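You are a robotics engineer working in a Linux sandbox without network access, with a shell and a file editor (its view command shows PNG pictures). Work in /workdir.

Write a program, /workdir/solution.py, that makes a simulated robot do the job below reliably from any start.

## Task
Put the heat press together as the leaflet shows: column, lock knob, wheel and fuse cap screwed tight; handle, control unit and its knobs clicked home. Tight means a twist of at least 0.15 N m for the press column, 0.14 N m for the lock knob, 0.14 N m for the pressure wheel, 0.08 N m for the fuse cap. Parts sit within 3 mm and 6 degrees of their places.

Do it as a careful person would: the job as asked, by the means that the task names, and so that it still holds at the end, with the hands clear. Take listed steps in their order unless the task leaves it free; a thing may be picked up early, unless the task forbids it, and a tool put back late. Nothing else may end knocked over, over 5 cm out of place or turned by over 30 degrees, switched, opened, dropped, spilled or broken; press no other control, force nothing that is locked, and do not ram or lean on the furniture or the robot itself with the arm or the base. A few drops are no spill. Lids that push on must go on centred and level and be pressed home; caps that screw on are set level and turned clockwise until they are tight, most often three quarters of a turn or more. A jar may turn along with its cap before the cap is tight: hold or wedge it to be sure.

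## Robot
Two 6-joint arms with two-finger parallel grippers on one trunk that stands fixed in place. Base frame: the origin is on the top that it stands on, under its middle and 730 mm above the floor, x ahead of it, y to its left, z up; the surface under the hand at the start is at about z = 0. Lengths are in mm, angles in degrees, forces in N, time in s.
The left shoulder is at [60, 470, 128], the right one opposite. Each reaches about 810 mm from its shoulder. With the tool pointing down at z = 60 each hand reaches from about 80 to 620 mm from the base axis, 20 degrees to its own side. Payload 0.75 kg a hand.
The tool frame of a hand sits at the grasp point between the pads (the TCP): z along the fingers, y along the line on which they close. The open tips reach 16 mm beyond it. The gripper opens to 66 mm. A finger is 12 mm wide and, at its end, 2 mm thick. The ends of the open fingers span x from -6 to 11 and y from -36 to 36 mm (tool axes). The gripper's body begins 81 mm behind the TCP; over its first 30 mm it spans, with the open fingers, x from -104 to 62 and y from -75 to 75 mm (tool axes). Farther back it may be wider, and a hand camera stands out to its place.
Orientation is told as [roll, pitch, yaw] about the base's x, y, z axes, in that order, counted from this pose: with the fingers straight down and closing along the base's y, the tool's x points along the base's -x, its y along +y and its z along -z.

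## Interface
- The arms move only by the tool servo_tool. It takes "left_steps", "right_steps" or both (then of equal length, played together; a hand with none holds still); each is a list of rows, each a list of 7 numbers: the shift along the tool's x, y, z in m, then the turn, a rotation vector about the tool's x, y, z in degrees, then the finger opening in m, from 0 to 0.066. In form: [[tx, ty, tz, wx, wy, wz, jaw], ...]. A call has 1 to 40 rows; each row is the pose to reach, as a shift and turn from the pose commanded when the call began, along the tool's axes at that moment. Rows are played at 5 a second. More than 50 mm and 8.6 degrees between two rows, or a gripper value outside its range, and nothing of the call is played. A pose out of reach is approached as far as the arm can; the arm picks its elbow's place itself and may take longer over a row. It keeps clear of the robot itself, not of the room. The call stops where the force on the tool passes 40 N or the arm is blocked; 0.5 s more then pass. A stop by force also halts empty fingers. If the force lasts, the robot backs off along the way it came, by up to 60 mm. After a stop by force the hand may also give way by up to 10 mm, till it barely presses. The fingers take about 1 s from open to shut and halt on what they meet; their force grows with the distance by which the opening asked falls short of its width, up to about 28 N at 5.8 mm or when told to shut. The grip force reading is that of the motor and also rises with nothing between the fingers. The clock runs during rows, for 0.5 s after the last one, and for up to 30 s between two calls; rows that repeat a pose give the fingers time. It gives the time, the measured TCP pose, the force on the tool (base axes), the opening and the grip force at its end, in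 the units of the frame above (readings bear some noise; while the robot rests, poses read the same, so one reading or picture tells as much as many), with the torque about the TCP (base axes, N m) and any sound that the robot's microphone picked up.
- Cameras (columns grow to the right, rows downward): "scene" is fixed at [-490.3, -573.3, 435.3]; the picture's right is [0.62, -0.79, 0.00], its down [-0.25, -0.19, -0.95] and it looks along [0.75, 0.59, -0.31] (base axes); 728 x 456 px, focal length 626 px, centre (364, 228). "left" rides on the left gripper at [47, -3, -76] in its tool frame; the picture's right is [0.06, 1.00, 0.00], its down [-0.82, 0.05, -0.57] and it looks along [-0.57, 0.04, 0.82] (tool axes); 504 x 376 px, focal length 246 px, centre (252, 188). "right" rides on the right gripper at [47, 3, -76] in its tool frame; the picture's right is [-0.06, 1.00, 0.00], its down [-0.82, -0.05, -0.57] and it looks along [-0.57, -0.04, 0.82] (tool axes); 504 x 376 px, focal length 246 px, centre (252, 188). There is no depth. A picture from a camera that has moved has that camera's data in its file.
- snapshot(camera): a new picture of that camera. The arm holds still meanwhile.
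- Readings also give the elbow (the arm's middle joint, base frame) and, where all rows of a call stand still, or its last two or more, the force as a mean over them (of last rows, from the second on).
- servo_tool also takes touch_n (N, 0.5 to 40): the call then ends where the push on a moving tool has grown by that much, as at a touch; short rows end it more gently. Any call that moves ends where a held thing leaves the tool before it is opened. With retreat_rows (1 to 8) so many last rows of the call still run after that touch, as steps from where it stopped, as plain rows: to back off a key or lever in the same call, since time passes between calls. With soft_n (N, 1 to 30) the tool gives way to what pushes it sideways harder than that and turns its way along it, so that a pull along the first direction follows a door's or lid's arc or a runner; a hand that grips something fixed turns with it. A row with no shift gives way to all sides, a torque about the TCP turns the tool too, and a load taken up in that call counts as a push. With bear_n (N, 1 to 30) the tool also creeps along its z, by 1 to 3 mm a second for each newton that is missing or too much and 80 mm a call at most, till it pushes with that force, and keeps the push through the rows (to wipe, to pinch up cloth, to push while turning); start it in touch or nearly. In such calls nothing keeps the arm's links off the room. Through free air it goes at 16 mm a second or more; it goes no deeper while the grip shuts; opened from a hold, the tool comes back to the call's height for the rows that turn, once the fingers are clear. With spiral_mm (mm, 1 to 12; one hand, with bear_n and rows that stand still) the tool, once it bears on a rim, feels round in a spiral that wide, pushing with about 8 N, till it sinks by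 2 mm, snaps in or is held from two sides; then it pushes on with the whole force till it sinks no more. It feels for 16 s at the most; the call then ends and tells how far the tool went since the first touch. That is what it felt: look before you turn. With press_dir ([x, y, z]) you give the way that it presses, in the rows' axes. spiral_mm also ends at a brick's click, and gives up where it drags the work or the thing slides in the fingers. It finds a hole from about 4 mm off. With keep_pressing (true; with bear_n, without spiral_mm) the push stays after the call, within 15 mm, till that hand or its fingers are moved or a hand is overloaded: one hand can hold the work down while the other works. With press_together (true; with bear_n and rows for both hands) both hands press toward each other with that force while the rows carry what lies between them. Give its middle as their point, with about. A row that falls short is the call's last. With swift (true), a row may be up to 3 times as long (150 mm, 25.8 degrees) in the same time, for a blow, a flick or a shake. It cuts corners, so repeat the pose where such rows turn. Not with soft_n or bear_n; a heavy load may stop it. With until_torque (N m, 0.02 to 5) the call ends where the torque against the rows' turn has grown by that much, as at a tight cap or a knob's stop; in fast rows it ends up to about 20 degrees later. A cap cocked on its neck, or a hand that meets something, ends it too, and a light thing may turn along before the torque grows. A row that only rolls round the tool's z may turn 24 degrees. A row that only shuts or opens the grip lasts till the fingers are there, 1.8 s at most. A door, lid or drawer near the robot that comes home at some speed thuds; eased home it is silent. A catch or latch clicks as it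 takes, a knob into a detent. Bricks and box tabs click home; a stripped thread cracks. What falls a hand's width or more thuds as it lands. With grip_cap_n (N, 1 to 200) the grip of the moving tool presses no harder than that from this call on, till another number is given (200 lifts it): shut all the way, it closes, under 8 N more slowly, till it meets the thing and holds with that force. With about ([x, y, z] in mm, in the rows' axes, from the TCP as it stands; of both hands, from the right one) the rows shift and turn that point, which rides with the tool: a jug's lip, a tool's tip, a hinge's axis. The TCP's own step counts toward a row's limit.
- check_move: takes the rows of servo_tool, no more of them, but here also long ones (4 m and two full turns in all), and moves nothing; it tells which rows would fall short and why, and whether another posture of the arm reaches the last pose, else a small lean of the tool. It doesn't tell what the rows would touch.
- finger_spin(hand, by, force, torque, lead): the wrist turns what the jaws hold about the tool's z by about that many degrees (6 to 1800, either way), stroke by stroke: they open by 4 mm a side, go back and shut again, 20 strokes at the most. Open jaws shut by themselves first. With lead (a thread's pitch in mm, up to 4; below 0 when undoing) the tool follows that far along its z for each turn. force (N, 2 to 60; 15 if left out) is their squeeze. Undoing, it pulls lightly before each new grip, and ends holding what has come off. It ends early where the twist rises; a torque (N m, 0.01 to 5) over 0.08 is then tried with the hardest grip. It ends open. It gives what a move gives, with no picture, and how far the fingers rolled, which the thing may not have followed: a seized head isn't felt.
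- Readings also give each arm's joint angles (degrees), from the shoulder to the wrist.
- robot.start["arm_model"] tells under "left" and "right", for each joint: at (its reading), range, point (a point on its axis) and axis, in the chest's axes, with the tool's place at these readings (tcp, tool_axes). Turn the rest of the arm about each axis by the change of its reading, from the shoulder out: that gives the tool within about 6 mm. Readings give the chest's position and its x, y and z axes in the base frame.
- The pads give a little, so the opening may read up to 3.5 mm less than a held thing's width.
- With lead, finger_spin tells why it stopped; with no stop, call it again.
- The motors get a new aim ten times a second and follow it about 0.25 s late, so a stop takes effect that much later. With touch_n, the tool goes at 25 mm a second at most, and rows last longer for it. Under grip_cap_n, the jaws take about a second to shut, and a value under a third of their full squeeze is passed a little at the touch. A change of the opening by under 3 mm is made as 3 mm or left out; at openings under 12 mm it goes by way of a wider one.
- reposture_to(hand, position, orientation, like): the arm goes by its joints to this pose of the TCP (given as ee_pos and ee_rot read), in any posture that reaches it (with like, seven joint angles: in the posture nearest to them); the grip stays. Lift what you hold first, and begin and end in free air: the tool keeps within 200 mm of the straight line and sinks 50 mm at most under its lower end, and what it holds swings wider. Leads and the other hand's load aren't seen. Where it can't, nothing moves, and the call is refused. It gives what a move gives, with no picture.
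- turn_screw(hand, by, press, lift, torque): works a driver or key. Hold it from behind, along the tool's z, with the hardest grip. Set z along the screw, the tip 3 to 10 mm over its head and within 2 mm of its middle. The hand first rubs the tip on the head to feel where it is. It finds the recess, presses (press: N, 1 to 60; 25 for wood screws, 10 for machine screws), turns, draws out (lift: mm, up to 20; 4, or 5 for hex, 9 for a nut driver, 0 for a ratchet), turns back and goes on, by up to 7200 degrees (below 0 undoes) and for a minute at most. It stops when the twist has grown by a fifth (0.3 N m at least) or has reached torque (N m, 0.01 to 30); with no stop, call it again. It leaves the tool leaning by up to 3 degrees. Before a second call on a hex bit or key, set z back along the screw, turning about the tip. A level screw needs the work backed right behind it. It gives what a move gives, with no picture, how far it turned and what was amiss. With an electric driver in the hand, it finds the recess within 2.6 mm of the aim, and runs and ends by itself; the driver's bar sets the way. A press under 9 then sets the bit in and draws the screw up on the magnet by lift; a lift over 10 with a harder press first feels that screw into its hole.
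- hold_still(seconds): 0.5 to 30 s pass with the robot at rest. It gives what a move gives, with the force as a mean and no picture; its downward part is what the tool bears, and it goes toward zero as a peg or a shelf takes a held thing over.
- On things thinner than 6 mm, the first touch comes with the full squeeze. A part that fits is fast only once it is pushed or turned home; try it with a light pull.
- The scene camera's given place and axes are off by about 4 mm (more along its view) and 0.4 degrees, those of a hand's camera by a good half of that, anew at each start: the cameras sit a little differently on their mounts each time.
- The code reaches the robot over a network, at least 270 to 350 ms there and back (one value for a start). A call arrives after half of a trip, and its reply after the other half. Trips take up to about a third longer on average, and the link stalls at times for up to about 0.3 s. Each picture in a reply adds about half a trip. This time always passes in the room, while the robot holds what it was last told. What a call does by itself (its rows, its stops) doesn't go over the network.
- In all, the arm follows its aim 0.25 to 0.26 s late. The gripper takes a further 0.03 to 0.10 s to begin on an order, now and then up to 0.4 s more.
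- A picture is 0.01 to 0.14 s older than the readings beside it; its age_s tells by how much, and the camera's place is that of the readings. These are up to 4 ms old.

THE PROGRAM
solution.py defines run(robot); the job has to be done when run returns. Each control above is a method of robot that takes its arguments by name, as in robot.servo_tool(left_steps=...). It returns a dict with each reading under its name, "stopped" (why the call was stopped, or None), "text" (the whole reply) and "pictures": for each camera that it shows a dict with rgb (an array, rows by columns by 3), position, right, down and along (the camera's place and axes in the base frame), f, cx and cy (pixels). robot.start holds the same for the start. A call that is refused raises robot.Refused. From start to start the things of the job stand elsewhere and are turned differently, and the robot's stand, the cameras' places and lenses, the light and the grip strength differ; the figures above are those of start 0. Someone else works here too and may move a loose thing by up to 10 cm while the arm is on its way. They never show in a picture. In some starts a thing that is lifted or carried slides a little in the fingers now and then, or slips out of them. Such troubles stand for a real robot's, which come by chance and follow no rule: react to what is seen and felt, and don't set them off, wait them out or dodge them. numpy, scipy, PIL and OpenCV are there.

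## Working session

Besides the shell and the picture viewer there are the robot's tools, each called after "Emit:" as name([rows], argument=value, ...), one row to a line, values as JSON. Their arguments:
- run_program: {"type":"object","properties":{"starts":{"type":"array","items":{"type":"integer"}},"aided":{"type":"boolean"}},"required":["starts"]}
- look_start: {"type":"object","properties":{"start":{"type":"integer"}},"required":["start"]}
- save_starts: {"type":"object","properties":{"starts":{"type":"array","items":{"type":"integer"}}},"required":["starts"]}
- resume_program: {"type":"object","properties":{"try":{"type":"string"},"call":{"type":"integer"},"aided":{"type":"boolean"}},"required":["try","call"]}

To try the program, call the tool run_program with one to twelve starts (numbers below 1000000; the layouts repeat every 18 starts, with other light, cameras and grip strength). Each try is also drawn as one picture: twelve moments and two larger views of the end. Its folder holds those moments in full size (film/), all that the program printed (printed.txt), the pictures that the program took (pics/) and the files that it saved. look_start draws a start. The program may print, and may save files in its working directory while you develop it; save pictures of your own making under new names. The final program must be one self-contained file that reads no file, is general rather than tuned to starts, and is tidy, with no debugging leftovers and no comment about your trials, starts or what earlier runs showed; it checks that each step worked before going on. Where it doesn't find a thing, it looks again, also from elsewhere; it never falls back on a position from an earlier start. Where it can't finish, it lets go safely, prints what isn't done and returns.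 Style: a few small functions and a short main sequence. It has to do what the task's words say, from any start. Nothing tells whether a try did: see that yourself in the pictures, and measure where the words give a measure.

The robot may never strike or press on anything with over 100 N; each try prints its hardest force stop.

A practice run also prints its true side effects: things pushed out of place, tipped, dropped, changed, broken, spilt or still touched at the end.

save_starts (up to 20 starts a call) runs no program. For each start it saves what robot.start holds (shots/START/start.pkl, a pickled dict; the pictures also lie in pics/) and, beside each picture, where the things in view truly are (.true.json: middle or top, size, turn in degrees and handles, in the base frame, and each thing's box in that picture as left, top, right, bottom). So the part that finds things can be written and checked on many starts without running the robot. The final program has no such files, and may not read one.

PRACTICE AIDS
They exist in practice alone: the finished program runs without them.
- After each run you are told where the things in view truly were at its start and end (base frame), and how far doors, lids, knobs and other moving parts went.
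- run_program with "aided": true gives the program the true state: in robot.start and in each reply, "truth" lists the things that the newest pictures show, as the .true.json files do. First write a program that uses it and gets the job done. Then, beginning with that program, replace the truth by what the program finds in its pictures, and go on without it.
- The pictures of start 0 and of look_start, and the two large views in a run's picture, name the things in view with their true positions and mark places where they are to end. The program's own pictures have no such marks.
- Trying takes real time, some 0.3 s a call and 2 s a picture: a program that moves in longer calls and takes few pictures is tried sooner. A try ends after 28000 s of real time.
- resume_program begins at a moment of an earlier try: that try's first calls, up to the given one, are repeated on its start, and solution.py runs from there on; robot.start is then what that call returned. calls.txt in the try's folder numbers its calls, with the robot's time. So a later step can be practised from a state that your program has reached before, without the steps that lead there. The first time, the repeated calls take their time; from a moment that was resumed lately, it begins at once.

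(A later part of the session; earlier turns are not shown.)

Emit:
run_program(starts=[94,109,110,111,112,113,114,115,116,117])

```text
start 94: the program ran to its end; ended at 2850 s after 1318 calls; force stops 3, the hardest at 42 N; side effects: none; picture: runs/056_start94/film.png
truly, at the start (base frame, mm): heat press base middle [366.0, 93.0, 25.0], turned -172.0 degrees; lower platen middle [235.0, 441.0, 15.0], turned -90.0 degrees; silicone pad middle [315.0, 341.0, 11.0], turned 94.0 degrees; heater head middle [365.0, 480.0, 54.0], turned 3.0 degrees; coil spring middle [122.0, 289.0, 13.0], turned -40.0 degrees; spacer tube middle [145.0, 310.0, 17.0], turned -118.0 degrees; press arm middle [478.0, 417.0, 18.0], turned 0.0 degrees; fuse middle [385.0, -285.0, 21.0], turned -90.0 degrees; press column middle [474.0, 297.0, 73.0], turned -90.0 degrees; lock knob middle [135.0, -127.0, 12.0], turned -63.0 degrees; pressure wheel middle [104.0, -323.0, 12.0], turned 87.0 degrees; handle grip middle [136.0, -46.0, 13.0], turned -157.0 degrees; control unit middle [425.0, -125.0, 34.0], turned -90.0 degrees; heat knob middle [292.0, -114.0, 13.0], turned -11.0 degrees; fuse cap middle [436.0, -181.0, 12.0], turned -73.0 degrees; control tray middle [350.0, -200.0, 13.0], turned -90.0 degrees
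truly, at the end (base frame, mm): heat press base middle [366.0, 93.0, 25.0], turned -172.0 degrees; lower platen middle [399.0, 143.0, 50.0], turned -171.0 degrees; silicone pad middle [399.0, 142.0, 62.0], turned -171.0 degrees; heater head middle [399.0, 142.0, 117.0], turned 6.0 degrees; coil spring middle [401.0, 142.0, 111.0], turned 26.0 degrees; spacer tube middle [415.0, 34.0, 85.0], turned -104.0 degrees; press arm middle [407.0, 88.0, 137.0], turned -172.0 degrees; press column middle [415.0, 34.0, 99.0], turned -129.0 degrees; lock knob middle [415.0, 34.0, 162.0], turned 2.0 degrees; pressure wheel middle [399.0, 142.0, 162.0], turned -178.0 degrees; handle rod middle [407.0, 88.0, 175.0], turned 54.0 degrees; handle grip middle [407.0, 88.0, 220.0], turned 161.0 degrees; control unit middle [287.0, 92.0, 42.0], turned -172.0 degrees; heat knob middle [283.0, 128.0, 68.0], turned 11.0 degrees; time knob middle [288.0, 90.0, 68.0], turned 136.0 degrees; fuse cap middle [293.0, 54.0, 66.0], turned -51.0 degrees

start 109: the program ran to its end; ended at 3024 s after 1391 calls; force stops 3, the hardest at 43 N; side effects: none; picture: runs/056_start109/film.png
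truly, at the start (base frame, mm): heat press base middle [341.0, 156.0, 25.0], turned 171.0 degrees; lower platen middle [232.0, 492.0, 15.0], turned -90.0 degrees; silicone pad middle [315.0, 492.0, 11.0], turned -90.0 degrees; heater head middle [400.0, 492.0, 54.0], turned -90.0 degrees; coil spring middle [273.0, 333.0, 18.0], turned -172.0 degrees; spacer tube middle [224.0, 369.0, 45.0], turned 98.0 degrees; press arm middle [475.0, 467.0, 18.0], turned 0.0 degrees; fuse middle [385.0, -235.0, 21.0], turned -90.0 degrees; press column middle [465.0, 348.0, 73.0], turned -90.0 degrees; lock knob middle [232.0, -220.0, 17.0], turned 75.0 degrees; pressure wheel middle [110.0, -244.0, 12.0], turned -7.0 degrees; handle rod middle [460.0, -235.0, 48.0], turned -90.0 degrees; handle grip middle [83.0, -60.0, 13.0], turned -151.0 degrees; control unit middle [405.0, -75.0, 34.0], turned -113.0 degrees; heat knob middle [290.0, -72.0, 13.0], turned 104.0 degrees; time knob middle [436.0, -154.0, 13.0], turned -68.0 degrees
truly, at the end (base frame, mm): heat press base middle [340.0, 156.0, 25.0], turned 171.0 degrees; lower platen middle [387.0, 194.0, 50.0], turned 172.0 degrees; silicone pad middle [387.0, 193.0, 62.0], turned 172.0 degrees; heater head middle [388.0, 194.0, 117.0], turned 170.0 degrees; coil spring middle [388.0, 194.0, 111.0], turned -121.0 degrees; spacer tube middle [370.0, 85.0, 85.0], turned 105.0 degrees; press arm middle [379.0, 139.0, 137.0], turned 170.0 degrees; lock knob middle [370.0, 85.0, 162.0], turned -144.0 degrees; pressure wheel middle [388.0, 194.0, 162.0], turned 59.0 degrees; handle rod middle [379.0, 140.0, 175.0], turned 52.0 degrees; handle grip middle [379.0, 140.0, 220.0], turned -137.0 degrees; control unit middle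 [265.0, 178.0, 42.0], turned 171.0 degrees; heat knob middle [271.0, 214.0, 68.0], turned 109.0 degrees; time knob middle [265.0, 176.0, 68.0], turned 87.0 degrees; fuse cap middle [259.0, 140.0, 66.0], turned 130.0 degrees; platen tray middle [350.0, 440.0, 10.0], turned -90.0 degrees

start 110: the program ran to its end; ended at 3097 s after 1622 calls; force stops 1, the hardest at 41 N; side effects: none; picture: runs/056_start110/film.png
truly, at the start (base frame, mm): heat press base middle [315.0, 45.0, 25.0], turned 18.0 degrees; lower platen middle [232.0, 392.0, 15.0], turned -90.0 degrees; silicone pad middle [315.0, 392.0, 11.0], turned -90.0 degrees; heater head middle [400.0, 392.0, 54.0], turned -90.0 degrees; coil spring middle [327.0, 255.0, 18.0], turned 46.0 degrees; spacer tube middle [147.0, 320.0, 40.0], turned -4.0 degrees; press arm middle [475.0, 367.0, 18.0], turned 0.0 degrees; fuse middle [385.0, -335.0, 21.0], turned -90.0 degrees; press column middle [465.0, 248.0, 73.0], turned -90.0 degrees; pressure wheel middle [129.0, -199.0, 12.0], turned -149.0 degrees; handle rod middle [460.0, -335.0, 48.0], turned -90.0 degrees; handle grip middle [276.0, -322.0, 18.0], turned -78.0 degrees; control unit middle [425.0, -175.0, 34.0], turned -90.0 degrees; heat knob middle [315.0, -170.0, 13.0], turned -90.0 degrees; fuse cap middle [286.0, -420.0, 7.0], turned 5.0 degrees; platen tray middle [350.0, 340.0, 10.0], turned -90.0 degrees
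truly, at the end (base frame, mm): heat press base middle [315.0, 45.0, 25.0], turned 18.0 degrees; lower platen middle [291.0, -10.0, 50.0], turned 19.0 degrees; silicone pad middle [291.0, -10.0, 62.0], turned 19.0 degrees; heater head middle [291.0, -10.0, 117.0], turned -162.0 degrees; spacer tube middle [257.0, 94.0, 85.0], turned 28.0 degrees; press arm middle [274.0, 42.0, 137.0], turned 18.0 degrees; press column middle [257.0, 94.0, 99.0], turned -116.0 degrees; lock knob middle [257.0, 94.0, 162.0], turned -17.0 degrees; pressure wheel middle [291.0, -10.0, 162.0], turned 98.0 degrees; handle rod middle [274.0, 42.0, 175.0], turned -44.0 degrees; handle grip middle [274.0, 42.0, 220.0], turned -119.0 degrees; control unit middle [392.0, 59.0, 42.0], turned 18.0 degrees; heat knob middle [403.0, 25.0, 68.0], turned -107.0 degrees; time knob middle [392.0, 61.0, 68.0], turned -130.0 degrees; fuse cap middle [380.0, 96.0, 66.0], turned 9.0 degrees; platen tray middle [350.0, 340.0, 10.0], turned -90.0 degrees

start 111: the program ran to its end; ended at 2695 s after 1281 calls; force stops 1, the hardest at 42 N; side effects: none; picture: runs/056_start111/film.png
truly, at the start (base frame, mm): heat press base middle [333.0, 125.0, 25.0], turned -86.0 degrees; lower platen middle [161.0, 317.0, 10.0], turned 100.0 degrees; silicone pad middle [311.0, 505.0, 11.0], turned -89.0 degrees; heater head middle [396.0, 507.0, 54.0], turned -89.0 degrees; coil spring middle [230.0, 343.0, 18.0], turned -138.0 degrees; spacer tube middle [290.0, 406.0, 45.0], turned 146.0 degrees; press arm middle [471.0, 483.0, 18.0], turned 1.0 degrees; fuse middle [385.0, -235.0, 21.0], turned -90.0 degrees; press column middle [464.0, 364.0, 73.0], turned -89.0 degrees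; lock knob middle [70.0, -248.0, 12.0], turned 123.0 degrees; pressure wheel middle [264.0, -217.0, 17.0], turned 56.0 degrees; handle rod middle [460.0, -235.0, 48.0], turned -90.0 degrees; handle grip middle [61.0, -74.0, 13.0], turned -139.0 degrees; control unit middle [425.0, -75.0, 34.0], turned -90.0 degrees; heat knob middle [315.0, -70.0, 13.0], turned -90.0 degrees; time knob middle [457.0, -311.0, 8.0], turned -97.0 degrees
truly, at the end (base frame, mm): heat press base middle [333.0, 125.0, 25.0], turned -86.0 degrees; lower platen middle [285.0, 161.0, 50.0], turned 95.0 degrees; silicone pad middle [286.0, 161.0, 62.0], turned 95.0 degrees; heater head middle [285.0, 162.0, 117.0], turned -86.0 degrees; coil spring middle [285.0, 162.0, 111.0], turned -88.0 degrees; spacer tube middle [395.0, 169.0, 85.0], turned 124.0 degrees; press arm middle [340.0, 166.0, 137.0], turned -86.0 degrees; lock knob middle [395.0, 169.0, 162.0], turned -174.0 degrees; pressure wheel middle [285.0, 162.0, 162.0], turned 75.0 degrees; handle rod middle [340.0, 166.0, 175.0], turned 57.0 degrees; handle grip middle [339.0, 166.0, 220.0], turned -109.0 degrees; control unit middle [329.0, 46.0, 42.0], turned -86.0 degrees; heat knob middle [293.0, 43.0, 68.0], turned -117.0 degrees; time knob middle [331.0, 46.0, 68.0], turned -108.0 degrees; fuse cap middle [367.0, 49.0, 66.0], turned 93.0 degrees; platen tray middle [347.0, 454.0, 10.0], turned -89.0 degrees

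start 112: the program ran to its end; ended at 3074 s after 1425 calls; force stops 2, the hardest at 40 N; side effects: none; picture: runs/056_start112/film.png
truly, at the start (base frame, mm): heat press base middle [366.0, 93.0, 25.0], turned -172.0 degrees; lower platen middle [235.0, 441.0, 15.0], turned -90.0 degrees; silicone pad middle [315.0, 341.0, 11.0], turned 94.0 degrees; heater head middle [365.0, 480.0, 54.0], turned 3.0 degrees; coil spring middle [122.0, 289.0, 13.0], turned -40.0 degrees; spacer tube middle [145.0, 310.0, 17.0], turned -118.0 degrees; press arm middle [478.0, 417.0, 18.0], turned 0.0 degrees; fuse middle [385.0, -285.0, 21.0], turned -90.0 degrees; press column middle [474.0, 297.0, 73.0], turned -90.0 degrees; lock knob middle [135.0, -127.0, 12.0], turned -63.0 degrees; pressure wheel middle [104.0, -323.0, 12.0], turned 87.0 degrees; handle rod middle [460.0, -285.0, 48.0], turned -90.0 degrees; handle grip middle [136.0, -46.0, 13.0], turned -157.0 degrees; control unit middle [425.0, -125.0, 34.0], turned -90.0 degrees; heat knob middle [292.0, -114.0, 13.0], turned -11.0 degrees; time knob middle [302.0, -365.0, 8.0], turned 99.0 degrees
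truly, at the end (base frame, mm): heat press base middle [366.0, 93.0, 25.0], turned -172.0 degrees; lower platen middle [400.0, 143.0, 50.0], turned -171.0 degrees; silicone pad middle [400.0, 142.0, 62.0], turned -171.0 degrees; heater head middle [400.0, 142.0, 117.0], turned 6.0 degrees; coil spring middle [401.0, 142.0, 111.0], turned 25.0 degrees; spacer tube middle [415.0, 34.0, 85.0], turned -112.0 degrees; press arm middle [407.0, 88.0, 137.0], turned -172.0 degrees; press column middle [415.0, 34.0, 99.0], turned -129.0 degrees; lock knob middle [415.0, 34.0, 162.0], turned 5.0 degrees; pressure wheel middle [400.0, 142.0, 162.0], turned 173.0 degrees; handle rod middle [407.0, 88.0, 175.0], turned 52.0 degrees; handle grip middle [407.0, 88.0, 220.0], turned 163.0 degrees; control unit middle [288.0, 92.0, 42.0], turned -172.0 degrees; heat knob middle [283.0, 127.0, 68.0], turned -3.0 degrees; time knob middle [288.0, 90.0, 68.0], turned 148.0 degrees; fuse cap middle [293.0, 54.0, 66.0], turned -53.0 degrees

start 113: the program ran to its end; ended at 2943 s after 1337 calls; force stops 1, the hardest at 43 N; side effects: none; picture: runs/056_start113/film.png
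truly, at the start (base frame, mm): heat press base middle [294.0, 35.0, 25.0], turned 161.0 degrees; lower platen middle [232.0, 392.0, 15.0], turned -90.0 degrees; silicone pad middle [293.0, 273.0, 11.0], turned 12.0 degrees; heater head middle [400.0, 392.0, 54.0], turned -90.0 degrees; spacer tube middle [144.0, 365.0, 40.0], turned 158.0 degrees; press arm middle [475.0, 367.0, 18.0], turned 0.0 degrees; fuse middle [385.0, -335.0, 21.0], turned -90.0 degrees; press column middle [465.0, 248.0, 73.0], turned -90.0 degrees; lock knob middle [233.0, -181.0, 17.0], turned -2.0 degrees; pressure wheel middle [96.0, -145.0, 12.0], turned 168.0 degrees; handle rod middle [460.0, -335.0, 48.0], turned -90.0 degrees; control unit middle [425.0, -175.0, 34.0], turned -90.0 degrees; heat knob middle [315.0, -170.0, 13.0], turned -90.0 degrees; time knob middle [544.0, -382.0, 8.0], turned -115.0 degrees; fuse cap middle [273.0, -405.0, 7.0], turned 101.0 degrees; control tray middle [350.0, -250.0, 13.0], turned -90.0 degrees
truly, at the end (base frame, mm): heat press base middle [294.0, 35.0, 25.0], turned 161.0 degrees; lower platen middle [347.0, 65.0, 50.0], turned -18.0 degrees; silicone pad middle [346.0, 65.0, 62.0], turned -18.0 degrees; heater head middle [347.0, 65.0, 117.0], turned 160.0 degrees; coil spring middle [348.0, 65.0, 111.0], turned 120.0 degrees; spacer tube middle [311.0, -39.0, 85.0], turned -25.0 degrees; press arm middle [329.0, 13.0, 137.0], turned 161.0 degrees; lock knob middle [311.0, -39.0, 162.0], turned -10.0 degrees; pressure wheel middle [347.0, 65.0, 162.0], turned -17.0 degrees; handle rod middle [329.0, 13.0, 175.0], turned -48.0 degrees; handle grip middle [329.0, 14.0, 220.0], turned -170.0 degrees; control unit middle [224.0, 70.0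, 42.0], turned 161.0 degrees; heat knob middle [236.0, 104.0, 68.0], turned -69.0 degrees; time knob middle [223.0, 68.0, 68.0], turned -44.0 degrees; fuse cap middle [211.0, 34.0, 66.0], turned 70.0 degrees; platen tray middle [350.0, 340.0, 10.0], turned -90.0 degrees

start 114: the program ran to its end; ended at 2150 s after 906 calls; force stops 0; side effects: none; picture: runs/056_start114/film.png
truly, at the start (base frame, mm): heat press base middle [330.0, 112.0, 25.0], turned -96.0 degrees; lower platen middle [265.0, 425.0, 15.0], turned 15.0 degrees; silicone pad middle [320.0, 335.0, 11.0], turned -4.0 degrees; heater head middle [400.0, 442.0, 54.0], turned -90.0 degrees; press arm middle [475.0, 417.0, 18.0], turned 0.0 degrees; fuse middle [385.0, -285.0, 21.0], turned -90.0 degrees; press column middle [465.0, 298.0, 73.0], turned -90.0 degrees; lock knob middle [52.0, -92.0, 12.0], turned -155.0 degrees; pressure wheel middle [264.0, -93.0, 17.0], turned 34.0 degrees; handle rod middle [460.0, -285.0, 48.0], turned -90.0 degrees; handle grip middle [124.0, -290.0, 13.0], turned -98.0 degrees; control unit middle [425.0, -125.0, 34.0], turned -90.0 degrees; heat knob middle [331.0, -108.0, 13.0], turned 50.0 degrees; time knob middle [369.0, -180.0, 13.0], turned -19.0 degrees; control tray middle [350.0, -200.0, 13.0], turned -90.0 degrees; platen tray middle [350.0, 390.0, 10.0], turned -90.0 degrees
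truly, at the end (base frame, mm): heat press base middle [330.0, 112.0, 25.0], turned -96.0 degrees; lower platen middle [290.0, 157.0, 50.0], turned -96.0 degrees; silicone pad middle [290.0, 157.0, 62.0], turned -95.0 degrees; heater head middle [290.0, 157.0, 117.0], turned -97.0 degrees; coil spring middle [290.0, 156.0, 111.0], turned 70.0 degrees; spacer tube middle [399.0, 145.0, 85.0], turned 67.0 degrees; press arm middle [345.0, 151.0, 137.0], turned -96.0 degrees; fuse middle [385.0, -285.0, 21.0], turned -90.0 degrees; lock knob middle [399.0, 145.0, 162.0], turned 122.0 degrees; pressure wheel middle [290.0, 157.0, 162.0], turned 72.0 degrees; handle rod middle [345.0, 151.0, 175.0], turned -167.0 degrees; handle grip middle [124.0, -290.0, 13.0], turned -98.0 degrees; control unit middle [425.0, -125.0, 34.0], turned -90.0 degrees; heat knob middle [331.0, -108.0, 13.0], turned 50.0 degrees; time knob middle [369.0, -180.0, 13.0], turned -19.0 degrees; fuse cap middle [488.0, -369.0, 7.0], turned -140.0 degrees
Gave up: the handle rod does not sit in its place. Not fitted: handle rod, handle grip, control unit, fuse, time knob, heat knob, fuse cap.

start 115: the program ran to its end; ended at 2917 s after 1271 calls; force stops 2, the hardest at 40 N; side effects: none; picture: runs/056_start115/film.png
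truly, at the start (base frame, mm): heat press base middle [316.0, 32.0, 25.0], turned -166.0 degrees; lower platen middle [232.0, 392.0, 15.0], turned -90.0 degrees; silicone pad middle [315.0, 392.0, 11.0], turned -90.0 degrees; heater head middle [400.0, 392.0, 54.0], turned -90.0 degrees; coil spring middle [309.0, 279.0, 18.0], turned 153.0 degrees; press arm middle [475.0, 367.0, 18.0], turned 0.0 degrees; fuse middle [385.0, -335.0, 21.0], turned -90.0 degrees; press column middle [465.0, 248.0, 73.0], turned -90.0 degrees; lock knob middle [112.0, -114.0, 12.0], turned -2.0 degrees; pressure wheel middle [83.0, -247.0, 12.0], turned 125.0 degrees; handle rod middle [460.0, -335.0, 48.0], turned -90.0 degrees; handle grip middle [231.0, -272.0, 18.0], turned -41.0 degrees; control unit middle [425.0, -175.0, 34.0], turned -90.0 degrees; heat knob middle [315.0, -170.0, 13.0], turned -90.0 degrees; time knob middle [330.0, -235.0, 13.0], turned -139.0 degrees; control tray middle [350.0, -250.0, 13.0], turned -90.0 degrees
truly, at the end (base frame, mm): heat press base middle [316.0, 32.0, 25.0], turned -166.0 degrees; lower platen middle [344.0, 86.0, 50.0], turned 15.0 degrees; silicone pad middle [345.0, 86.0, 62.0], turned 15.0 degrees; heater head middle [344.0, 86.0, 117.0], turned -166.0 degrees; coil spring middle [344.0, 87.0, 111.0], turned 136.0 degrees; spacer tube middle [371.0, -21.0, 85.0], turned -117.0 degrees; press arm middle [357.0, 33.0, 137.0], turned -166.0 degrees; lock knob middle [371.0, -21.0, 162.0], turned -35.0 degrees; pressure wheel middle [344.0, 86.0, 162.0], turned -56.0 degrees; handle rod middle [357.0, 33.0, 175.0], turned -45.0 degrees; handle grip middle [357.0, 33.0, 220.0], turned -101.0 degrees; control unit middle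 [238.0, 23.0, 42.0], turned -166.0 degrees; heat knob middle [229.0, 58.0, 68.0], turned -64.0 degrees; time knob middle [239.0, 21.0, 68.0], turned -111.0 degrees; fuse cap middle [248.0, -14.0, 66.0], turned -60.0 degrees; platen tray middle [350.0, 340.0, 10.0], turned -90.0 degrees

start 116: the program ran to its end; ended at 2602 s after 1281 calls; force stops 1, the hardest at 40 N; side effects: none; picture: runs/056_start116/film.png
truly, at the start (base frame, mm): heat press base middle [348.0, 76.0, 25.0], turned -96.0 degrees; lower platen middle [232.0, 442.0, 15.0], turned -90.0 degrees; silicone pad middle [315.0, 442.0, 11.0], turned -90.0 degrees; heater head middle [400.0, 442.0, 54.0], turned -90.0 degrees; coil spring middle [127.0, 290.0, 13.0], turned -40.0 degrees; spacer tube middle [239.0, 290.0, 45.0], turned 20.0 degrees; press arm middle [475.0, 417.0, 18.0], turned 0.0 degrees; fuse middle [385.0, -285.0, 21.0], turned -90.0 degrees; press column middle [465.0, 298.0, 73.0], turned -90.0 degrees; lock knob middle [210.0, -150.0, 17.0], turned -93.0 degrees; pressure wheel middle [144.0, -221.0, 12.0], turned 151.0 degrees; handle rod middle [460.0, -285.0, 48.0], turned -90.0 degrees; handle grip middle [216.0, -100.0, 18.0], turned 102.0 degrees; control unit middle [425.0, -125.0, 34.0], turned -90.0 degrees; heat knob middle [281.0, -86.0, 13.0], turned -137.0 degrees; time knob middle [342.0, -257.0, 13.0], turned 121.0 degrees
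truly, at the end (base frame, mm): heat press base middle [348.0, 76.0, 25.0], turned -96.0 degrees; lower platen middle [307.0, 120.0, 50.0], turned -95.0 degrees; silicone pad middle [308.0, 120.0, 62.0], turned -94.0 degrees; heater head middle [307.0, 121.0, 117.0], turned -96.0 degrees; coil spring middle [308.0, 121.0, 111.0], turned 18.0 degrees; spacer tube middle [416.0, 110.0, 85.0], turned 15.0 degrees; press arm middle [362.0, 115.0, 137.0], turned -96.0 degrees; press column middle [417.0, 110.0, 99.0], turned -124.0 degrees; lock knob middle [417.0, 110.0, 162.0], turned -58.0 degrees; pressure wheel middle [307.0, 121.0, 162.0], turned -78.0 degrees; handle rod middle [362.0, 115.0, 175.0], turned 70.0 degrees; handle grip middle [362.0, 115.0, 220.0], turned -62.0 degrees; control unit middle [331.0, 0.0, 42.0], turned -96.0 degrees; heat knob middle [295.0, 3.0, 68.0], turned 143.0 degrees; time knob middle [333.0, -1.0, 68.0], turned 130.0 degrees; fuse cap middle [369.0, -4.0, 66.0], turned -90.0 degrees

start 117: the program ran to its end; ended at 2831 s after 1380 calls; force stops 3, the hardest at 40 N; side effects: none; picture: runs/056_start117/film.png
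truly, at the start (base frame, mm): heat press base middle [346.0, 66.0, 25.0], turned -93.0 degrees; lower platen middle [232.0, 392.0, 15.0], turned -90.0 degrees; silicone pad middle [315.0, 392.0, 11.0], turned -90.0 degrees; heater head middle [403.0, 362.0, 54.0], turned -87.0 degrees; coil spring middle [245.0, 300.0, 18.0], turned -143.0 degrees; spacer tube middle [130.0, 322.0, 40.0], turned 145.0 degrees; press arm middle [475.0, 367.0, 18.0], turned 0.0 degrees; press column middle [465.0, 248.0, 73.0], turned -90.0 degrees; lock knob middle [270.0, -229.0, 17.0], turned 8.0 degrees; pressure wheel middle [121.0, -140.0, 12.0], turned -79.0 degrees; handle rod middle [460.0, -335.0, 48.0], turned -90.0 degrees; handle grip middle [132.0, -354.0, 13.0], turned -116.0 degrees; control unit middle [425.0, -175.0, 34.0], turned -90.0 degrees; heat knob middle [474.0, -86.0, 8.0], turned -93.0 degrees; time knob middle [318.0, -281.0, 13.0], turned 56.0 degrees; fuse cap middle [376.0, -420.0, 7.0], turned -117.0 degrees
truly, at the end (base frame, mm): heat press base middle [346.0, 66.0, 25.0], turned -93.0 degrees; lower platen middle [303.0, 108.0, 50.0], turned -92.0 degrees; heater head middle [303.0, 108.0, 117.0], turned -94.0 degrees; spacer tube middle [413.0, 103.0, 85.0], turned -36.0 degrees; press arm middle [358.0, 105.0, 137.0], turned -92.0 degrees; lock knob middle [413.0, 103.0, 162.0], turned 18.0 degrees; pressure wheel middle [303.0, 108.0, 162.0], turned -9.0 degrees; handle rod middle [357.0, 105.0, 175.0], turned 162.0 degrees; handle grip middle [357.0, 105.0, 220.0], turned 167.0 degrees; control unit middle [333.0, -12.0, 42.0], turned -93.0 degrees; heat knob middle [297.0, -10.0, 68.0], turned -155.0 degrees; time knob middle [335.0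, -12.0, 68.0], turned 39.0 degrees; fuse cap middle [371.0, -13.0, 66.0], turned -119.0 degrees; platen tray middle [350.0, 340.0, 10.0], turned -90.0 degrees; control tray middle [350.0, -250.0, 13.0], turned -90.0 degrees
```

```bash
cd /workdir; awk '{print $1,$4}' runs/056_start114/calls.txt | tail -135 | awk '{printf "%s%s ", ($2=="snapshot"?"["$1"]":""), ($2=="snapshot"?"":substr($2,1,1))}'; echo; python3 - <<'EOF'
import glob,cv2,numpy as np
fs=sorted(glob.glob('runs/056_start114/pics/*.png'),key=lambda f:int(f.split('/')[-1].split('_')[0]))
fs=[f for f in fs if 'scene' not in f][-36:]
ims=[]
for f in fs[:20]:
    im=cv2.resize(cv2.imread(f)[:260],None,fx=.75,fy=.75,interpolation=cv2.INTER_AREA); cv2.putText(im,f.split('/')[-1],(2,12),0,.45,(0,0,255)); ims.append(im)
cv2.imwrite('view/m.png',np.vstack([np.hstack(ims[i:i+4]) for i in range(0,20,4)])); print([f.split('/')[-1] for f in fs])
EOF
```

```text
r s s s [776] r s s s s s s s s s s r s r s s s s [795] r s s s s s r s r s s [807] r s s s s s s s s s r s r s s [823] r s s s s s s s r s r r s s s s r s [842] s [844] s [846] s [848] s s s s [853] s [855] s [857] s [859] s s s s [864] s [866] s [868] s [870] s s s s [875] s [877] s [879] s [881] s s s s [886] s [888] s [890] s [892] s s s s [897] s [899] s [901] s [903] s s s 
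['789_left.png', '792_right.png', '794_right.png', '796_right.png', '808_right.png', '811_right.png', '813_right.png', '822_right.png', '835_right.png', '854_right.png', '866_right.png', '883_right.png', '902_left.png', '904_left.png', '906_left.png', '909_left.png', '914_left.png', '916_left.png', '918_left.png', '920_left.png', '925_left.png', '927_left.png', '929_left.png', '931_left.png', '936_left.png', '938_left.png', '940_left.png', '942_left.png', '947_left.png', '950_left.png', '952_left.png', '954_left.png', '959_left.png', '961_left.png', '963_left.png', '965_left.png']
```

View /workdir/view/m.png

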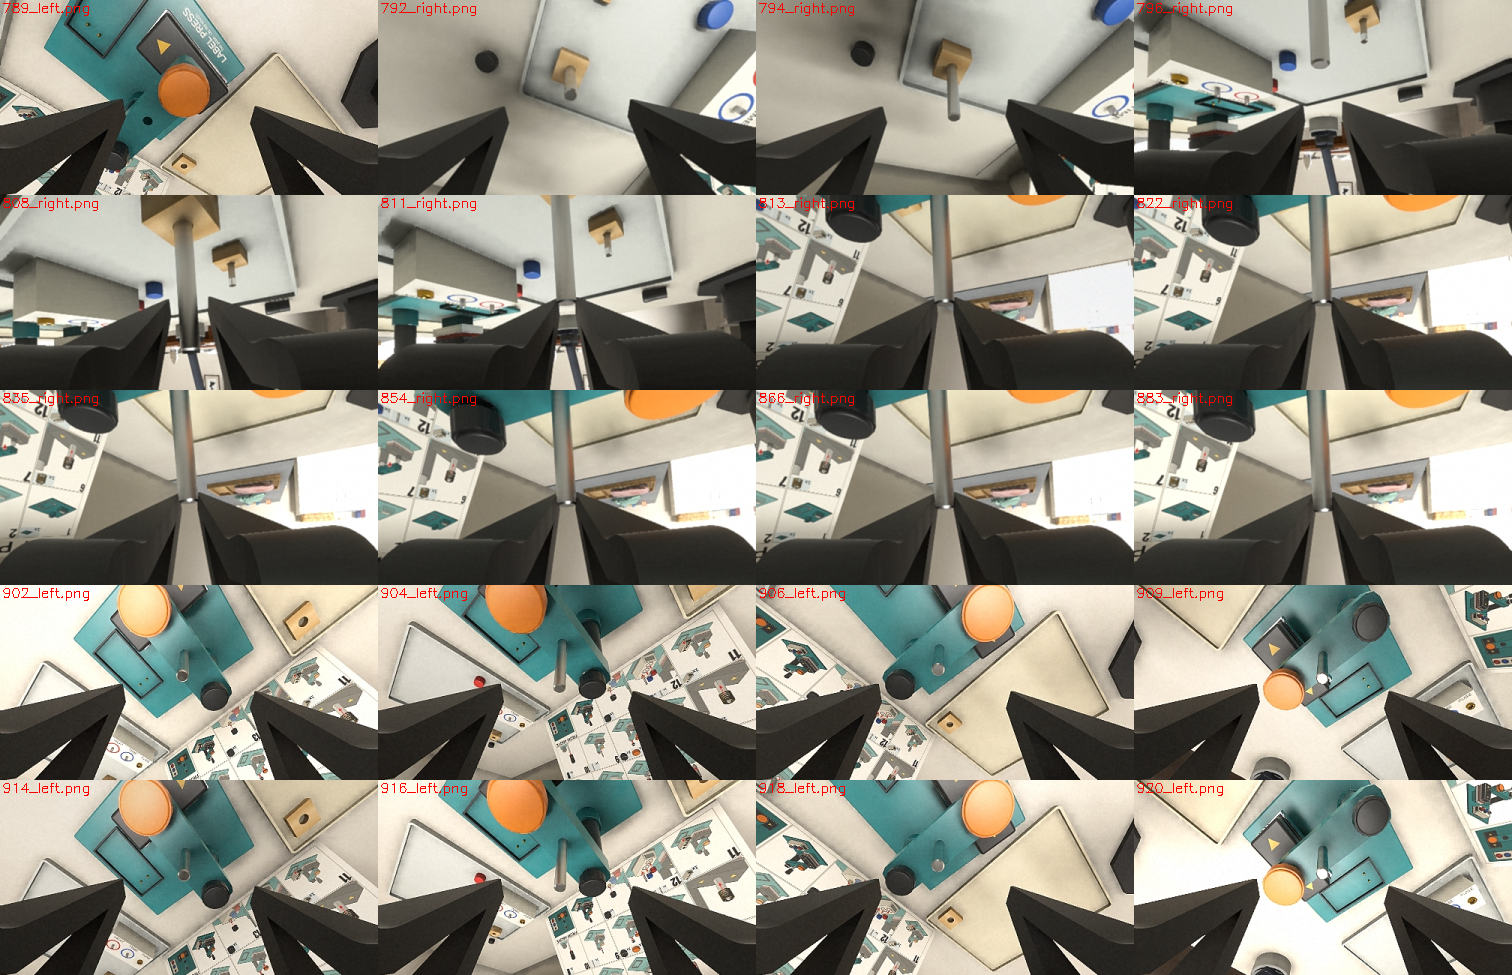

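```bash
cd /workdir; ls; wc -l src/*; cat src/j_main*
```

```text
__pycache__
dev
pics
runs
shots
solution.py
src
src_bak_ctx10
src_bak_ctx11
src_bak_ctx12
src_bak_ctx13
src_bak_ctx14
src_bak_ctx15
src_bak_ctx6
src_bak_ctx7
src_bak_ctx8
src_bak_ctx9
src_old_ctx3
start0
view
  127 src/a_geom.py
   63 src/b_shape.py
  132 src/c_parts.py
  219 src/d_fit.py
  251 src/e_hand.py
  119 src/f_scene.py
  314 src/g_plan.py
  263 src/h_work.py
  317 src/i_find.py
  103 src/j_main.py
 1908 total
# ---------------------------------------------------------------- the job

ATTEMPTS = 6


def bring(scene, part):
    """Takes a part to its seat, changing hands or grip on the way if need be."""
    for _ in range(4):
        find(scene, part)
        plan, final = plan_move(scene, part)
        hand = plan.hand
        P("#####", part.name, hand.side, "cost %.0f lean %.0f" % (plan.cost, angle_between(plan.grasp[:3, 2], -UP)), final or plan.goal[:3, 3])  #D
        pick(scene, part, plan)
        hand.clicks, scene.tried[part] = 0, []
        (insert if final else set_down)(scene, hand, plan.goal)
        if final and part.pressed:      # the fuse only as far as the fingers can follow it
            height, force = (10, 19) if part is FUSE else (-4, 32)
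            hand.push(apply(hand.grasp, part.hold * UP), apply(scene.seat(part), (part.hold + height) * UP), force)
        let_go(scene, hand, part)
        if final:
            scene.fitted.append(part)
            scene.fast |= {part} if part.pressed and hand.clicked else set()
            return
    raise Trouble(f"no grip brings the {part.name} to its place")


def check_seated(scene, part, height):
    """Looks whether a part is in its place, or no more than so high above it."""
    scene.disturb()
    scene.loosen(part, spread((.1, .1, 1.5, .1, .1, .1)))
    there, miss = inspect(scene, part, *part.bearers), scene.miss(part)
    P("   seated?", there, miss, tstr(_robot[0], part.name), tmiss(part))  #D
    if not there or norm(miss[:2]) > 3.5 or miss[2] > height + 3 or norm(miss[3:]) > 6:
        if part not in scene.fast:
            scene.fitted.remove(part)
        raise Trouble(f"the {part.name} does not sit in its place")
    middle, along = apply(scene.poses[part], part.top / 2), scene.poses[part][:3, 0]
    middle[2] -= miss[2] if part in scene.fast else min(miss[2], 0)
    scene.put(part, pose(middle - part.top / 2) @ turn(z=heading(along)), (.6, .6, .5, .4, .4, .5))


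def install(scene, part):
    """Puts a part in its place and makes it fast there."""
    if part not in scene.fitted:
        bring(scene, part)
    if part is FUSE:        # in its holder it can be felt, but not seen
        return press_home(scene, part)
    if (part.pressed or part.twist) and part not in scene.fast:
        check_seated(scene, part, part.rest)
        (press_home if part.pressed else screw_tight)(scene, part)
    check_seated(scene, part, 0)


def back_off(scene):
    """Puts down what is held, and takes the hands up and away."""
    for hand in scene.hands:
        if hand.load and not hand.grips(hand.load, hand.grasp):     # it will be looked for below the hand
            lost = scene.fallen[hand.load] = hand.tool @ hand.grasp
            scene.put(hand.load, shift(*(lost - hand.source)[:2, 3]) @ hand.source, ASKEW)
            hand.load = None
        if not hand.load and norm((hand.tool - PARKED[hand.side])[:3, 3]) < 50:
            continue
        if not hand.load:
            hand.set_jaw(hand.width + 10)
        higher = hand.posture(shift(z=40) @ hand.tool)
        if within_range(higher) and Relief(scene).cost(arm_points(hand, higher, np.zeros((0, 3)))) < GRAZING:
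            hand.line(shift(z=40) @ hand.tool)
        if part := hand.load:
            put_back(scene, hand)
            let_go(scene, hand, part)
        park(scene, hand)


def persist(scene, step, *arguments):
    """Tries a step till it works, or till it has failed too often."""
    for hand in scene.hands:
        hand.shunned = []
    for attempt in range(ATTEMPTS):
        try:
            if attempt:
                back_off(scene)
            return step(scene, *arguments)
        except Trouble as trouble:
            P("!!!!! TROUBLE", _robot[0].n, trouble)  #D
            if attempt == ATTEMPTS - 1:
                raise


def run(robot):
    scene, to_do = Scene(robot), list(LEAFLET_ORDER)
    try:
        persist(scene, find_all)
        for part in LEAFLET_ORDER:
            persist(scene, install, part)
            to_do.remove(part)
            if part in (LOCK, CAP):
                persist(scene, square_head)
    except Trouble as trouble:
        print(f"Gave up: {trouble}. Not fitted: {', '.join(part.name for part in to_do) or 'nothing'}.")
    with suppress(Trouble):
        persist(scene, back_off)
```

```bash
cd /workdir; cat src/h_work*
```

```text
# ---------------------------------------------------------------- taking and leaving parts

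def sight_load(scene, hand, view):
    """Measures how the held part sits in the fingers, where it may have slid down or swung. Gives the fit."""
    part, others, grasp = hand.load, scene.placed(), pose(-PAD_POINT) @ hand.grasp
    lever = np.array([to_twist(inverse(grasp) @ from_twist(step) @ grasp) for step in np.eye(6)]).T

    def attempt(play=.2, drop=0., swung=0.):
        guess = shift(z=-drop) @ view.tool @ pose(PAD_POINT) @ turn(y=swung) @ grasp
        doubt = lever @ spread((play, .5, .75 * play, .7, 4 if swung else 1.5, .5)) @ lever.T
        return fit(view, part.shape, guess, doubt + spread((0, 0, drop / 10, 0, 0, 0), guess), others)

    def merit(moved):       # a picture shows height poorly, so a change of it needs strong evidence
        change = abs((moved.pose - view.tool @ hand.grasp)[2, 3])
        return moved.good * (moved.quality - .1 - min(.04 * change, .3))

    if not hand.grips(part, hand.grasp):
        raise Trouble(f"the {part.name} is not between the fingers")
    if part is PAD:     # the grip squashes its outline
        return Fit(view.tool @ hand.grasp, None)
    result, moved = attempt(), [attempt(1.2), attempt(drop=2.5), attempt(drop=5)]
    if part.size.max() > 60 and result.quality < .75:
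        moved += [attempt(drop=drop) for drop in np.arange(10, part.top[2] - part.hold + 8, 5)]
        moved += [attempt(swung=angle) for angle in (-9, 9)]
    if merit(best := max(moved, key=merit)) > max(result.quality, 0):
        P("   SLID", result.quality, best.quality)  #D
        result = best
    seen(scene, view, part, view.tool @ hand.grasp, result, "load")  #D
    if result.good:
        hand.grasp = inverse(view.tool) @ result.pose
    return result


def take_hold(scene, part, plan):
    """Closes the fingers on a part, after a last look at where it is. Gives its pose in the tool."""
    hand, tool, rise = plan.hand, plan.source @ inverse(plan.grasp), headroom(part, plan.source)
    to_tool, back = inverse(scene.poses[part]) @ tool, unit(UP - tool[2, 1] * tool[:3, 1])
    hand.jaw = part.opening(plan.grasp)
    travel(scene, hand, pose(rise * back) @ tool)
    if not scene.sight(hand.look(), part).good and part.matches(scene.poses[part], scene.tried[part]) < 2:
        raise Trouble(f"the {part.name} is not where it was")
    tool = scene.poses[part] @ to_tool
    hand.hover(pose((rise - 14) * back) @ tool, 0, PAD_POINT, 1.2)
    if hand.line(pose(3 * back) @ tool, pace=3) or (hand.tool - tool)[2, 3] > 8:
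        hand.shunned.append(hand.q)
        raise Trouble(f"the fingers do not get down round the {part.name}")
    hand.settle(apply(tool, PAD_POINT), PAD_POINT, .8)
    hand.dip((hand.tool - tool)[2, 3])
    scene.sight(hand.look(), part)
    P("   at grasp", to_twist(inverse(scene.poses[part] @ to_tool) @ hand.tool))  #D
    hand.set_jaw(0, grip_cap_n=part.squeeze)
    P("   width", hand.width)  #D
    if not hand.grips(part, plan.grasp):
        raise Trouble(f"the fingers missed the {part.name}")
    miss = to_twist(inverse(hand.tool @ pose(PAD_POINT)) @ scene.poses[part] @ to_tool @ pose(PAD_POINT))
    centred = from_twist(miss * (1, 0, 1, 0, 1, 0))     # the fingers square the part between them
    return pose(PAD_POINT) @ centred @ pose(-PAD_POINT) @ plan.grasp


def pick(scene, part, plan):
    hand = plan.hand
    hand.grasp, hand.load = take_hold(scene, part, plan), part
    if part in scene.in_stand:
        scene.fixtures.append((part.stand, scene.poses[part]))
        scene.in_stand.remove(part)
    hand.source = hand.tool @ hand.grasp
    del scene.poses[part]
    hand.line(shift(z=30) @ hand.tool, pace=8)
    result = sight_load(scene, hand, hand.look())
    if result.count > 40 and result.quality < .25:
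        raise Trouble(f"the {part.name} hangs askew in the fingers")


def lower(scene, hand, goal, start, end, seek=False):
    """Lowers the load from a height above a pose to another, and tells at which height it stuck."""
    part = hand.load
    reach = .3 * part.size[0] * part.long
    ends, mouth = [(-reach, 0, 0), (reach, 0, 0)], ARM_HOLE * (part is ARM)

    def height():
        if part.long:       # a long part swings in the fingers if one of its ends catches
            sight_load(scene, hand, hand.look())
        return (apply(hand.tool @ hand.grasp, [*ends, mouth]) - apply(goal, [*ends, mouth]))[:, 2].max()

    hand.hover(shift(z=start) @ goal @ inverse(hand.grasp), 6, apply(hand.grasp, mouth), .7 if seek else .35)
    slack = 2.2 if part is ARM else 3
    wanted = max(start - 2 * slack, end)
    hand.dip((apply(hand.tool @ hand.grasp, mouth) - apply(goal, mouth))[2] - (start + 1 if seek else wanted))
    if seek:
        hand.seek()
    reached = height()
    P("   dipped to %.1f/%.1f" % (reached, wanted), apply(hand.tool @ hand.grasp, mouth) - apply(goal, mouth))  #D
    while reached < wanted + slack and wanted > end and not hand.clicked:
        wanted, slack = max(min(wanted, reached + 3) - 8, end), 5
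        hand.line(shift(z=wanted) @ goal @ inverse(hand.grasp), pace=3)
        reached = height()
    return reached


def feel_in(scene, hand, from_seat, level, end):
    """Lowers the load past a level at which it may catch, feeling round the sighted place."""
    part, bottom = hand.load, max(end, 0)
    deep_enough = bottom + np.clip(.4 * (level - bottom), 1.6, 8)
    for attempt in range(6):
        view = hand.look()
        sight_load(scene, hand, view)
        for guide in part.bearers[::-1]:
            scene.sight(view, guide)
        aside = pose(rotation(90 * attempt * UP)[0] * 2 * (attempt > 1))
        reached = lower(scene, hand, aside @ scene.seat(part) @ from_seat, level, end, attempt > 0)
        if norm((hand.tool @ hand.grasp - scene.seat(part))[:2, 3]) < 7:       # or it has slid off beside its place
            level = min(reached, level + 2)
        P("   peck", attempt, "stuck at %.1f" % level, (hand.tool @ hand.grasp - scene.seat(part))[:3, 3], hand.force)  #D
        if level < deep_enough or hand.clicked:
            return
        hand.dip(min(reached - level, 0) - 6)
    raise Trouble(f"the {part.name} does not go into its place")


def gauge(scene, hand, goal, level):
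    """Stands the load beside its hole for a moment, to feel how far it reaches below the fingers."""
    felt = lower(scene, hand, shift(*10 * hand.tool[:2, 1]) @ goal, level, -4)
    P("   gauged", felt - level)  #D
    hand.grasp = inverse(hand.tool) @ shift(z=level - felt) @ hand.tool @ hand.grasp
    hand.dip(-6)


def insert(scene, hand, goal):
    """Puts the load on its carrier."""
    part, level = hand.load, hand.load.entry - hand.load.rest
    from_seat = inverse(scene.seat(part)) @ goal
    for angle in (60, -60) if part in (PLATEN, UNIT) else ():       # held square, these hide the base
        askance = shift(z=level + 50) @ goal @ turn(z=angle) @ inverse(hand.grasp)
        if stance_cost(hand, Relief(scene), askance, hand_points(hand.width), 0) < GRAZING:
            travel(scene, hand, askance)
            scene.sight(hand.look(), BASE)
    travel(scene, hand, shift(z=level + 18) @ scene.seat(part) @ from_seat @ inverse(hand.grasp))
    if part is COLUMN:      # it sinks so little into its hole
        gauge(scene, hand, goal, level)
    if part is ARM:
        feel_in(scene, hand, from_seat, level, COLUMN_SHOULDER + 6)
    feel_in(scene, hand, from_seat, COLUMN_SHOULDER if part is ARM else level, -4)


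def set_down(scene, hand, goal):
    """Lowers the load onto a level place, or back into its stand."""
    depth = sum(block.upper[0, 2] for block in hand.load.stand) * (goal is hand.source)
    travel(scene, hand, shift(z=depth + 25) @ goal @ inverse(hand.grasp))
    sight_load(scene, hand, hand.look())
    if lower(scene, hand, goal, depth, -4) > 6 and depth:
        lower(scene, hand, goal, depth, -4, seek=True)


def put_back(scene, hand):
    """Sets the load down where it came from or, if there is no way there, on what is right below it."""
    try:
        set_down(scene, hand, hand.source)
    except Trouble:
        if not hand.grips(hand.load, hand.grasp):
            raise
        points = apply(hand.tool, np.vstack([hand_points(hand.width), apply(hand.grasp, hand.load.cloud)]))
        hand.line(shift(z=-Relief(scene).clearance(points)) @ hand.tool, pace=5)


def let_go(scene, hand, part):
    """Opens the fingers and takes them up clear of the part."""
    if hand.load:
        scene.put(part, hand.tool @ hand.grasp, (1, 1, 1.5, 1, 1, .1 if part.turns > 4 else 1))
    hand.load = None
    hand.set_jaw(hand.width + 11)
    hand.line(shift(z=headroom(part, scene.poses[part])) @ hand.tool, pace=15)


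# ---------------------------------------------------------------- fastening

def press_home(scene, part):
    """Presses on top of a part with the closed fingertips till it clicks or goes no deeper."""
    hand, tool = plan_press(scene, part)
    P("   press", hand.side, "lean %.0f" % angle_between(tool[:3, 2], -UP))  #D
    hand.jaw, hand.clicks, from_seat = 3 * (part is FUSE), 0, inverse(scene.seat(part)) @ tool
    travel(scene, hand, shift(z=part.rest + 25) @ tool)
    scene.sight(hand.look(), part.carrier)
    tool = scene.seat(part) @ from_seat
    for most in (32, 10) if part is FUSE else (32,):     # a light second touch shows that the tips didn't slip off
        hand.hover(shift(z=part.rest + 5) @ tool, 0, FINGERTIP, .6)
        hand.push(FINGERTIP, apply(tool, FINGERTIP) - (1 if part is FUSE else 4) * UP, most)
    P("   home", hand.clicked, (hand.tool - tool)[2, 3])  #D
    home = hand.clicked or (hand.tool - tool)[2, 3] < 2.5
    hand.line(shift(z=25) @ hand.tool)
    if not home:
        hand.shunned.append(hand.q)
        raise Trouble(f"the {part.name} does not go home")
    scene.poses[part][2, 3] = scene.seat(part)[2, 3]
    scene.fast.add(part)


def resistance(twists):
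    """The last twists that were read, less the wrist's own friction."""
    return np.array(twists[-4:]) - np.clip(np.median(twists), .03, .08)


def screw_tight(scene, part):
    """Turns a part clockwise, stroke by stroke, till the fingers slip on it."""
    hand, grasp, headings = plan_strokes(scene, part)
    P("   strokes", hand.side, angle_between(grasp[:3, 2], -UP).round(), len(headings) * 7)  #D

    def tool(angle):
        return pose(scene.poses[part][:3, 3]) @ turn(z=angle) @ inverse(grasp)

    def turn_to(angles, bear):
        hand.follow([hand.posture(tool(angle)) for angle in angles], rest=1, bear=bear)

    hand.jaw, hand.clicks, twists = part.opening(grasp), 0, [0.]
    travel(scene, hand, shift(z=headroom(part, scene.poses[part])) @ tool(headings[0]))
    hand.hover(tool(headings[0]), 8, PAD_POINT, .8)
    for _ in range(int((part.rest / part.pitch + 3) * 360 / np.ptp(headings)) + 1):
        hand.settle(apply(tool(headings[0]), PAD_POINT), PAD_POINT, .6)
        if abs(above := (hand.tool - tool(headings[0]))[2, 3]) > 1:
            hand.dip(above)
        hand.set_jaw(0, grip_cap_n=part.squeeze)
        if not hand.grips(part, grasp):
            raise Trouble(f"the fingers missed the {part.name}")
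        ahead = headings[1:]
        while ahead:
            count = 1 if resistance(twists)[-2:].max() > .09 else 6
            angles, ahead = ahead[:count], ahead[count:]
            scene.poses[part][2, 3] -= np.clip(scene.miss(part)[2], 0, part.pitch * 7 * len(angles) / 360)
            turn_to(angles, 7 if part.carrier.pressed else 3)
            twists.append(-hand.torque @ hand.tool[:3, 2])
            twisting(hand, not ahead)  #D
            if (resistance(twists) > .09).sum() > 2 and resistance(twists).max() > part.twist + .02:
                twisting(hand, True)  #D
                scene.fast.add(part)
                let_go(scene, hand, part)
                if hand.clicks < 0:
                    press_home(scene, part.carrier)
                return
        hand.set_jaw(part.opening(grasp))
        turn_to(headings[-2::-1], 0)
    raise Trouble(f"the {part.name} does not get tight")


def square_head(scene):
    """Swings the arm and the head back over the platen, by the wheel, as often as they are off."""
    for _ in range(4):
        inspect(scene, HEAD, ARM, WHEEL, BASE)
        miss = scene.miss(HEAD)
        P("   head miss", miss)  #D
        if norm(miss[:2] * (1, .7)) < 1.5 and abs(miss[5]) < 2.5:
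            return
        plan = best_of(sum(stances(scene, Relief(scene, but=WHEEL), WHEEL, scene.poses[WHEEL]), []))
        hand, seat = plan.hand, scene.seat(HEAD)
        if plan.cost > BLOCKED:
            break
        take_hold(scene, WHEEL, plan)
        tool = seat @ turn(z=-miss[5]) @ shift(*-miss[:2]) @ inverse(seat) @ hand.tool
        hand.line(tool, pace=1.5)
        hand.settle(apply(tool, PAD_POINT), PAD_POINT, .5)
        let_go(scene, hand, WHEEL)
        scene.disturb()
    raise Trouble("the heater head does not come square over the platen")
```

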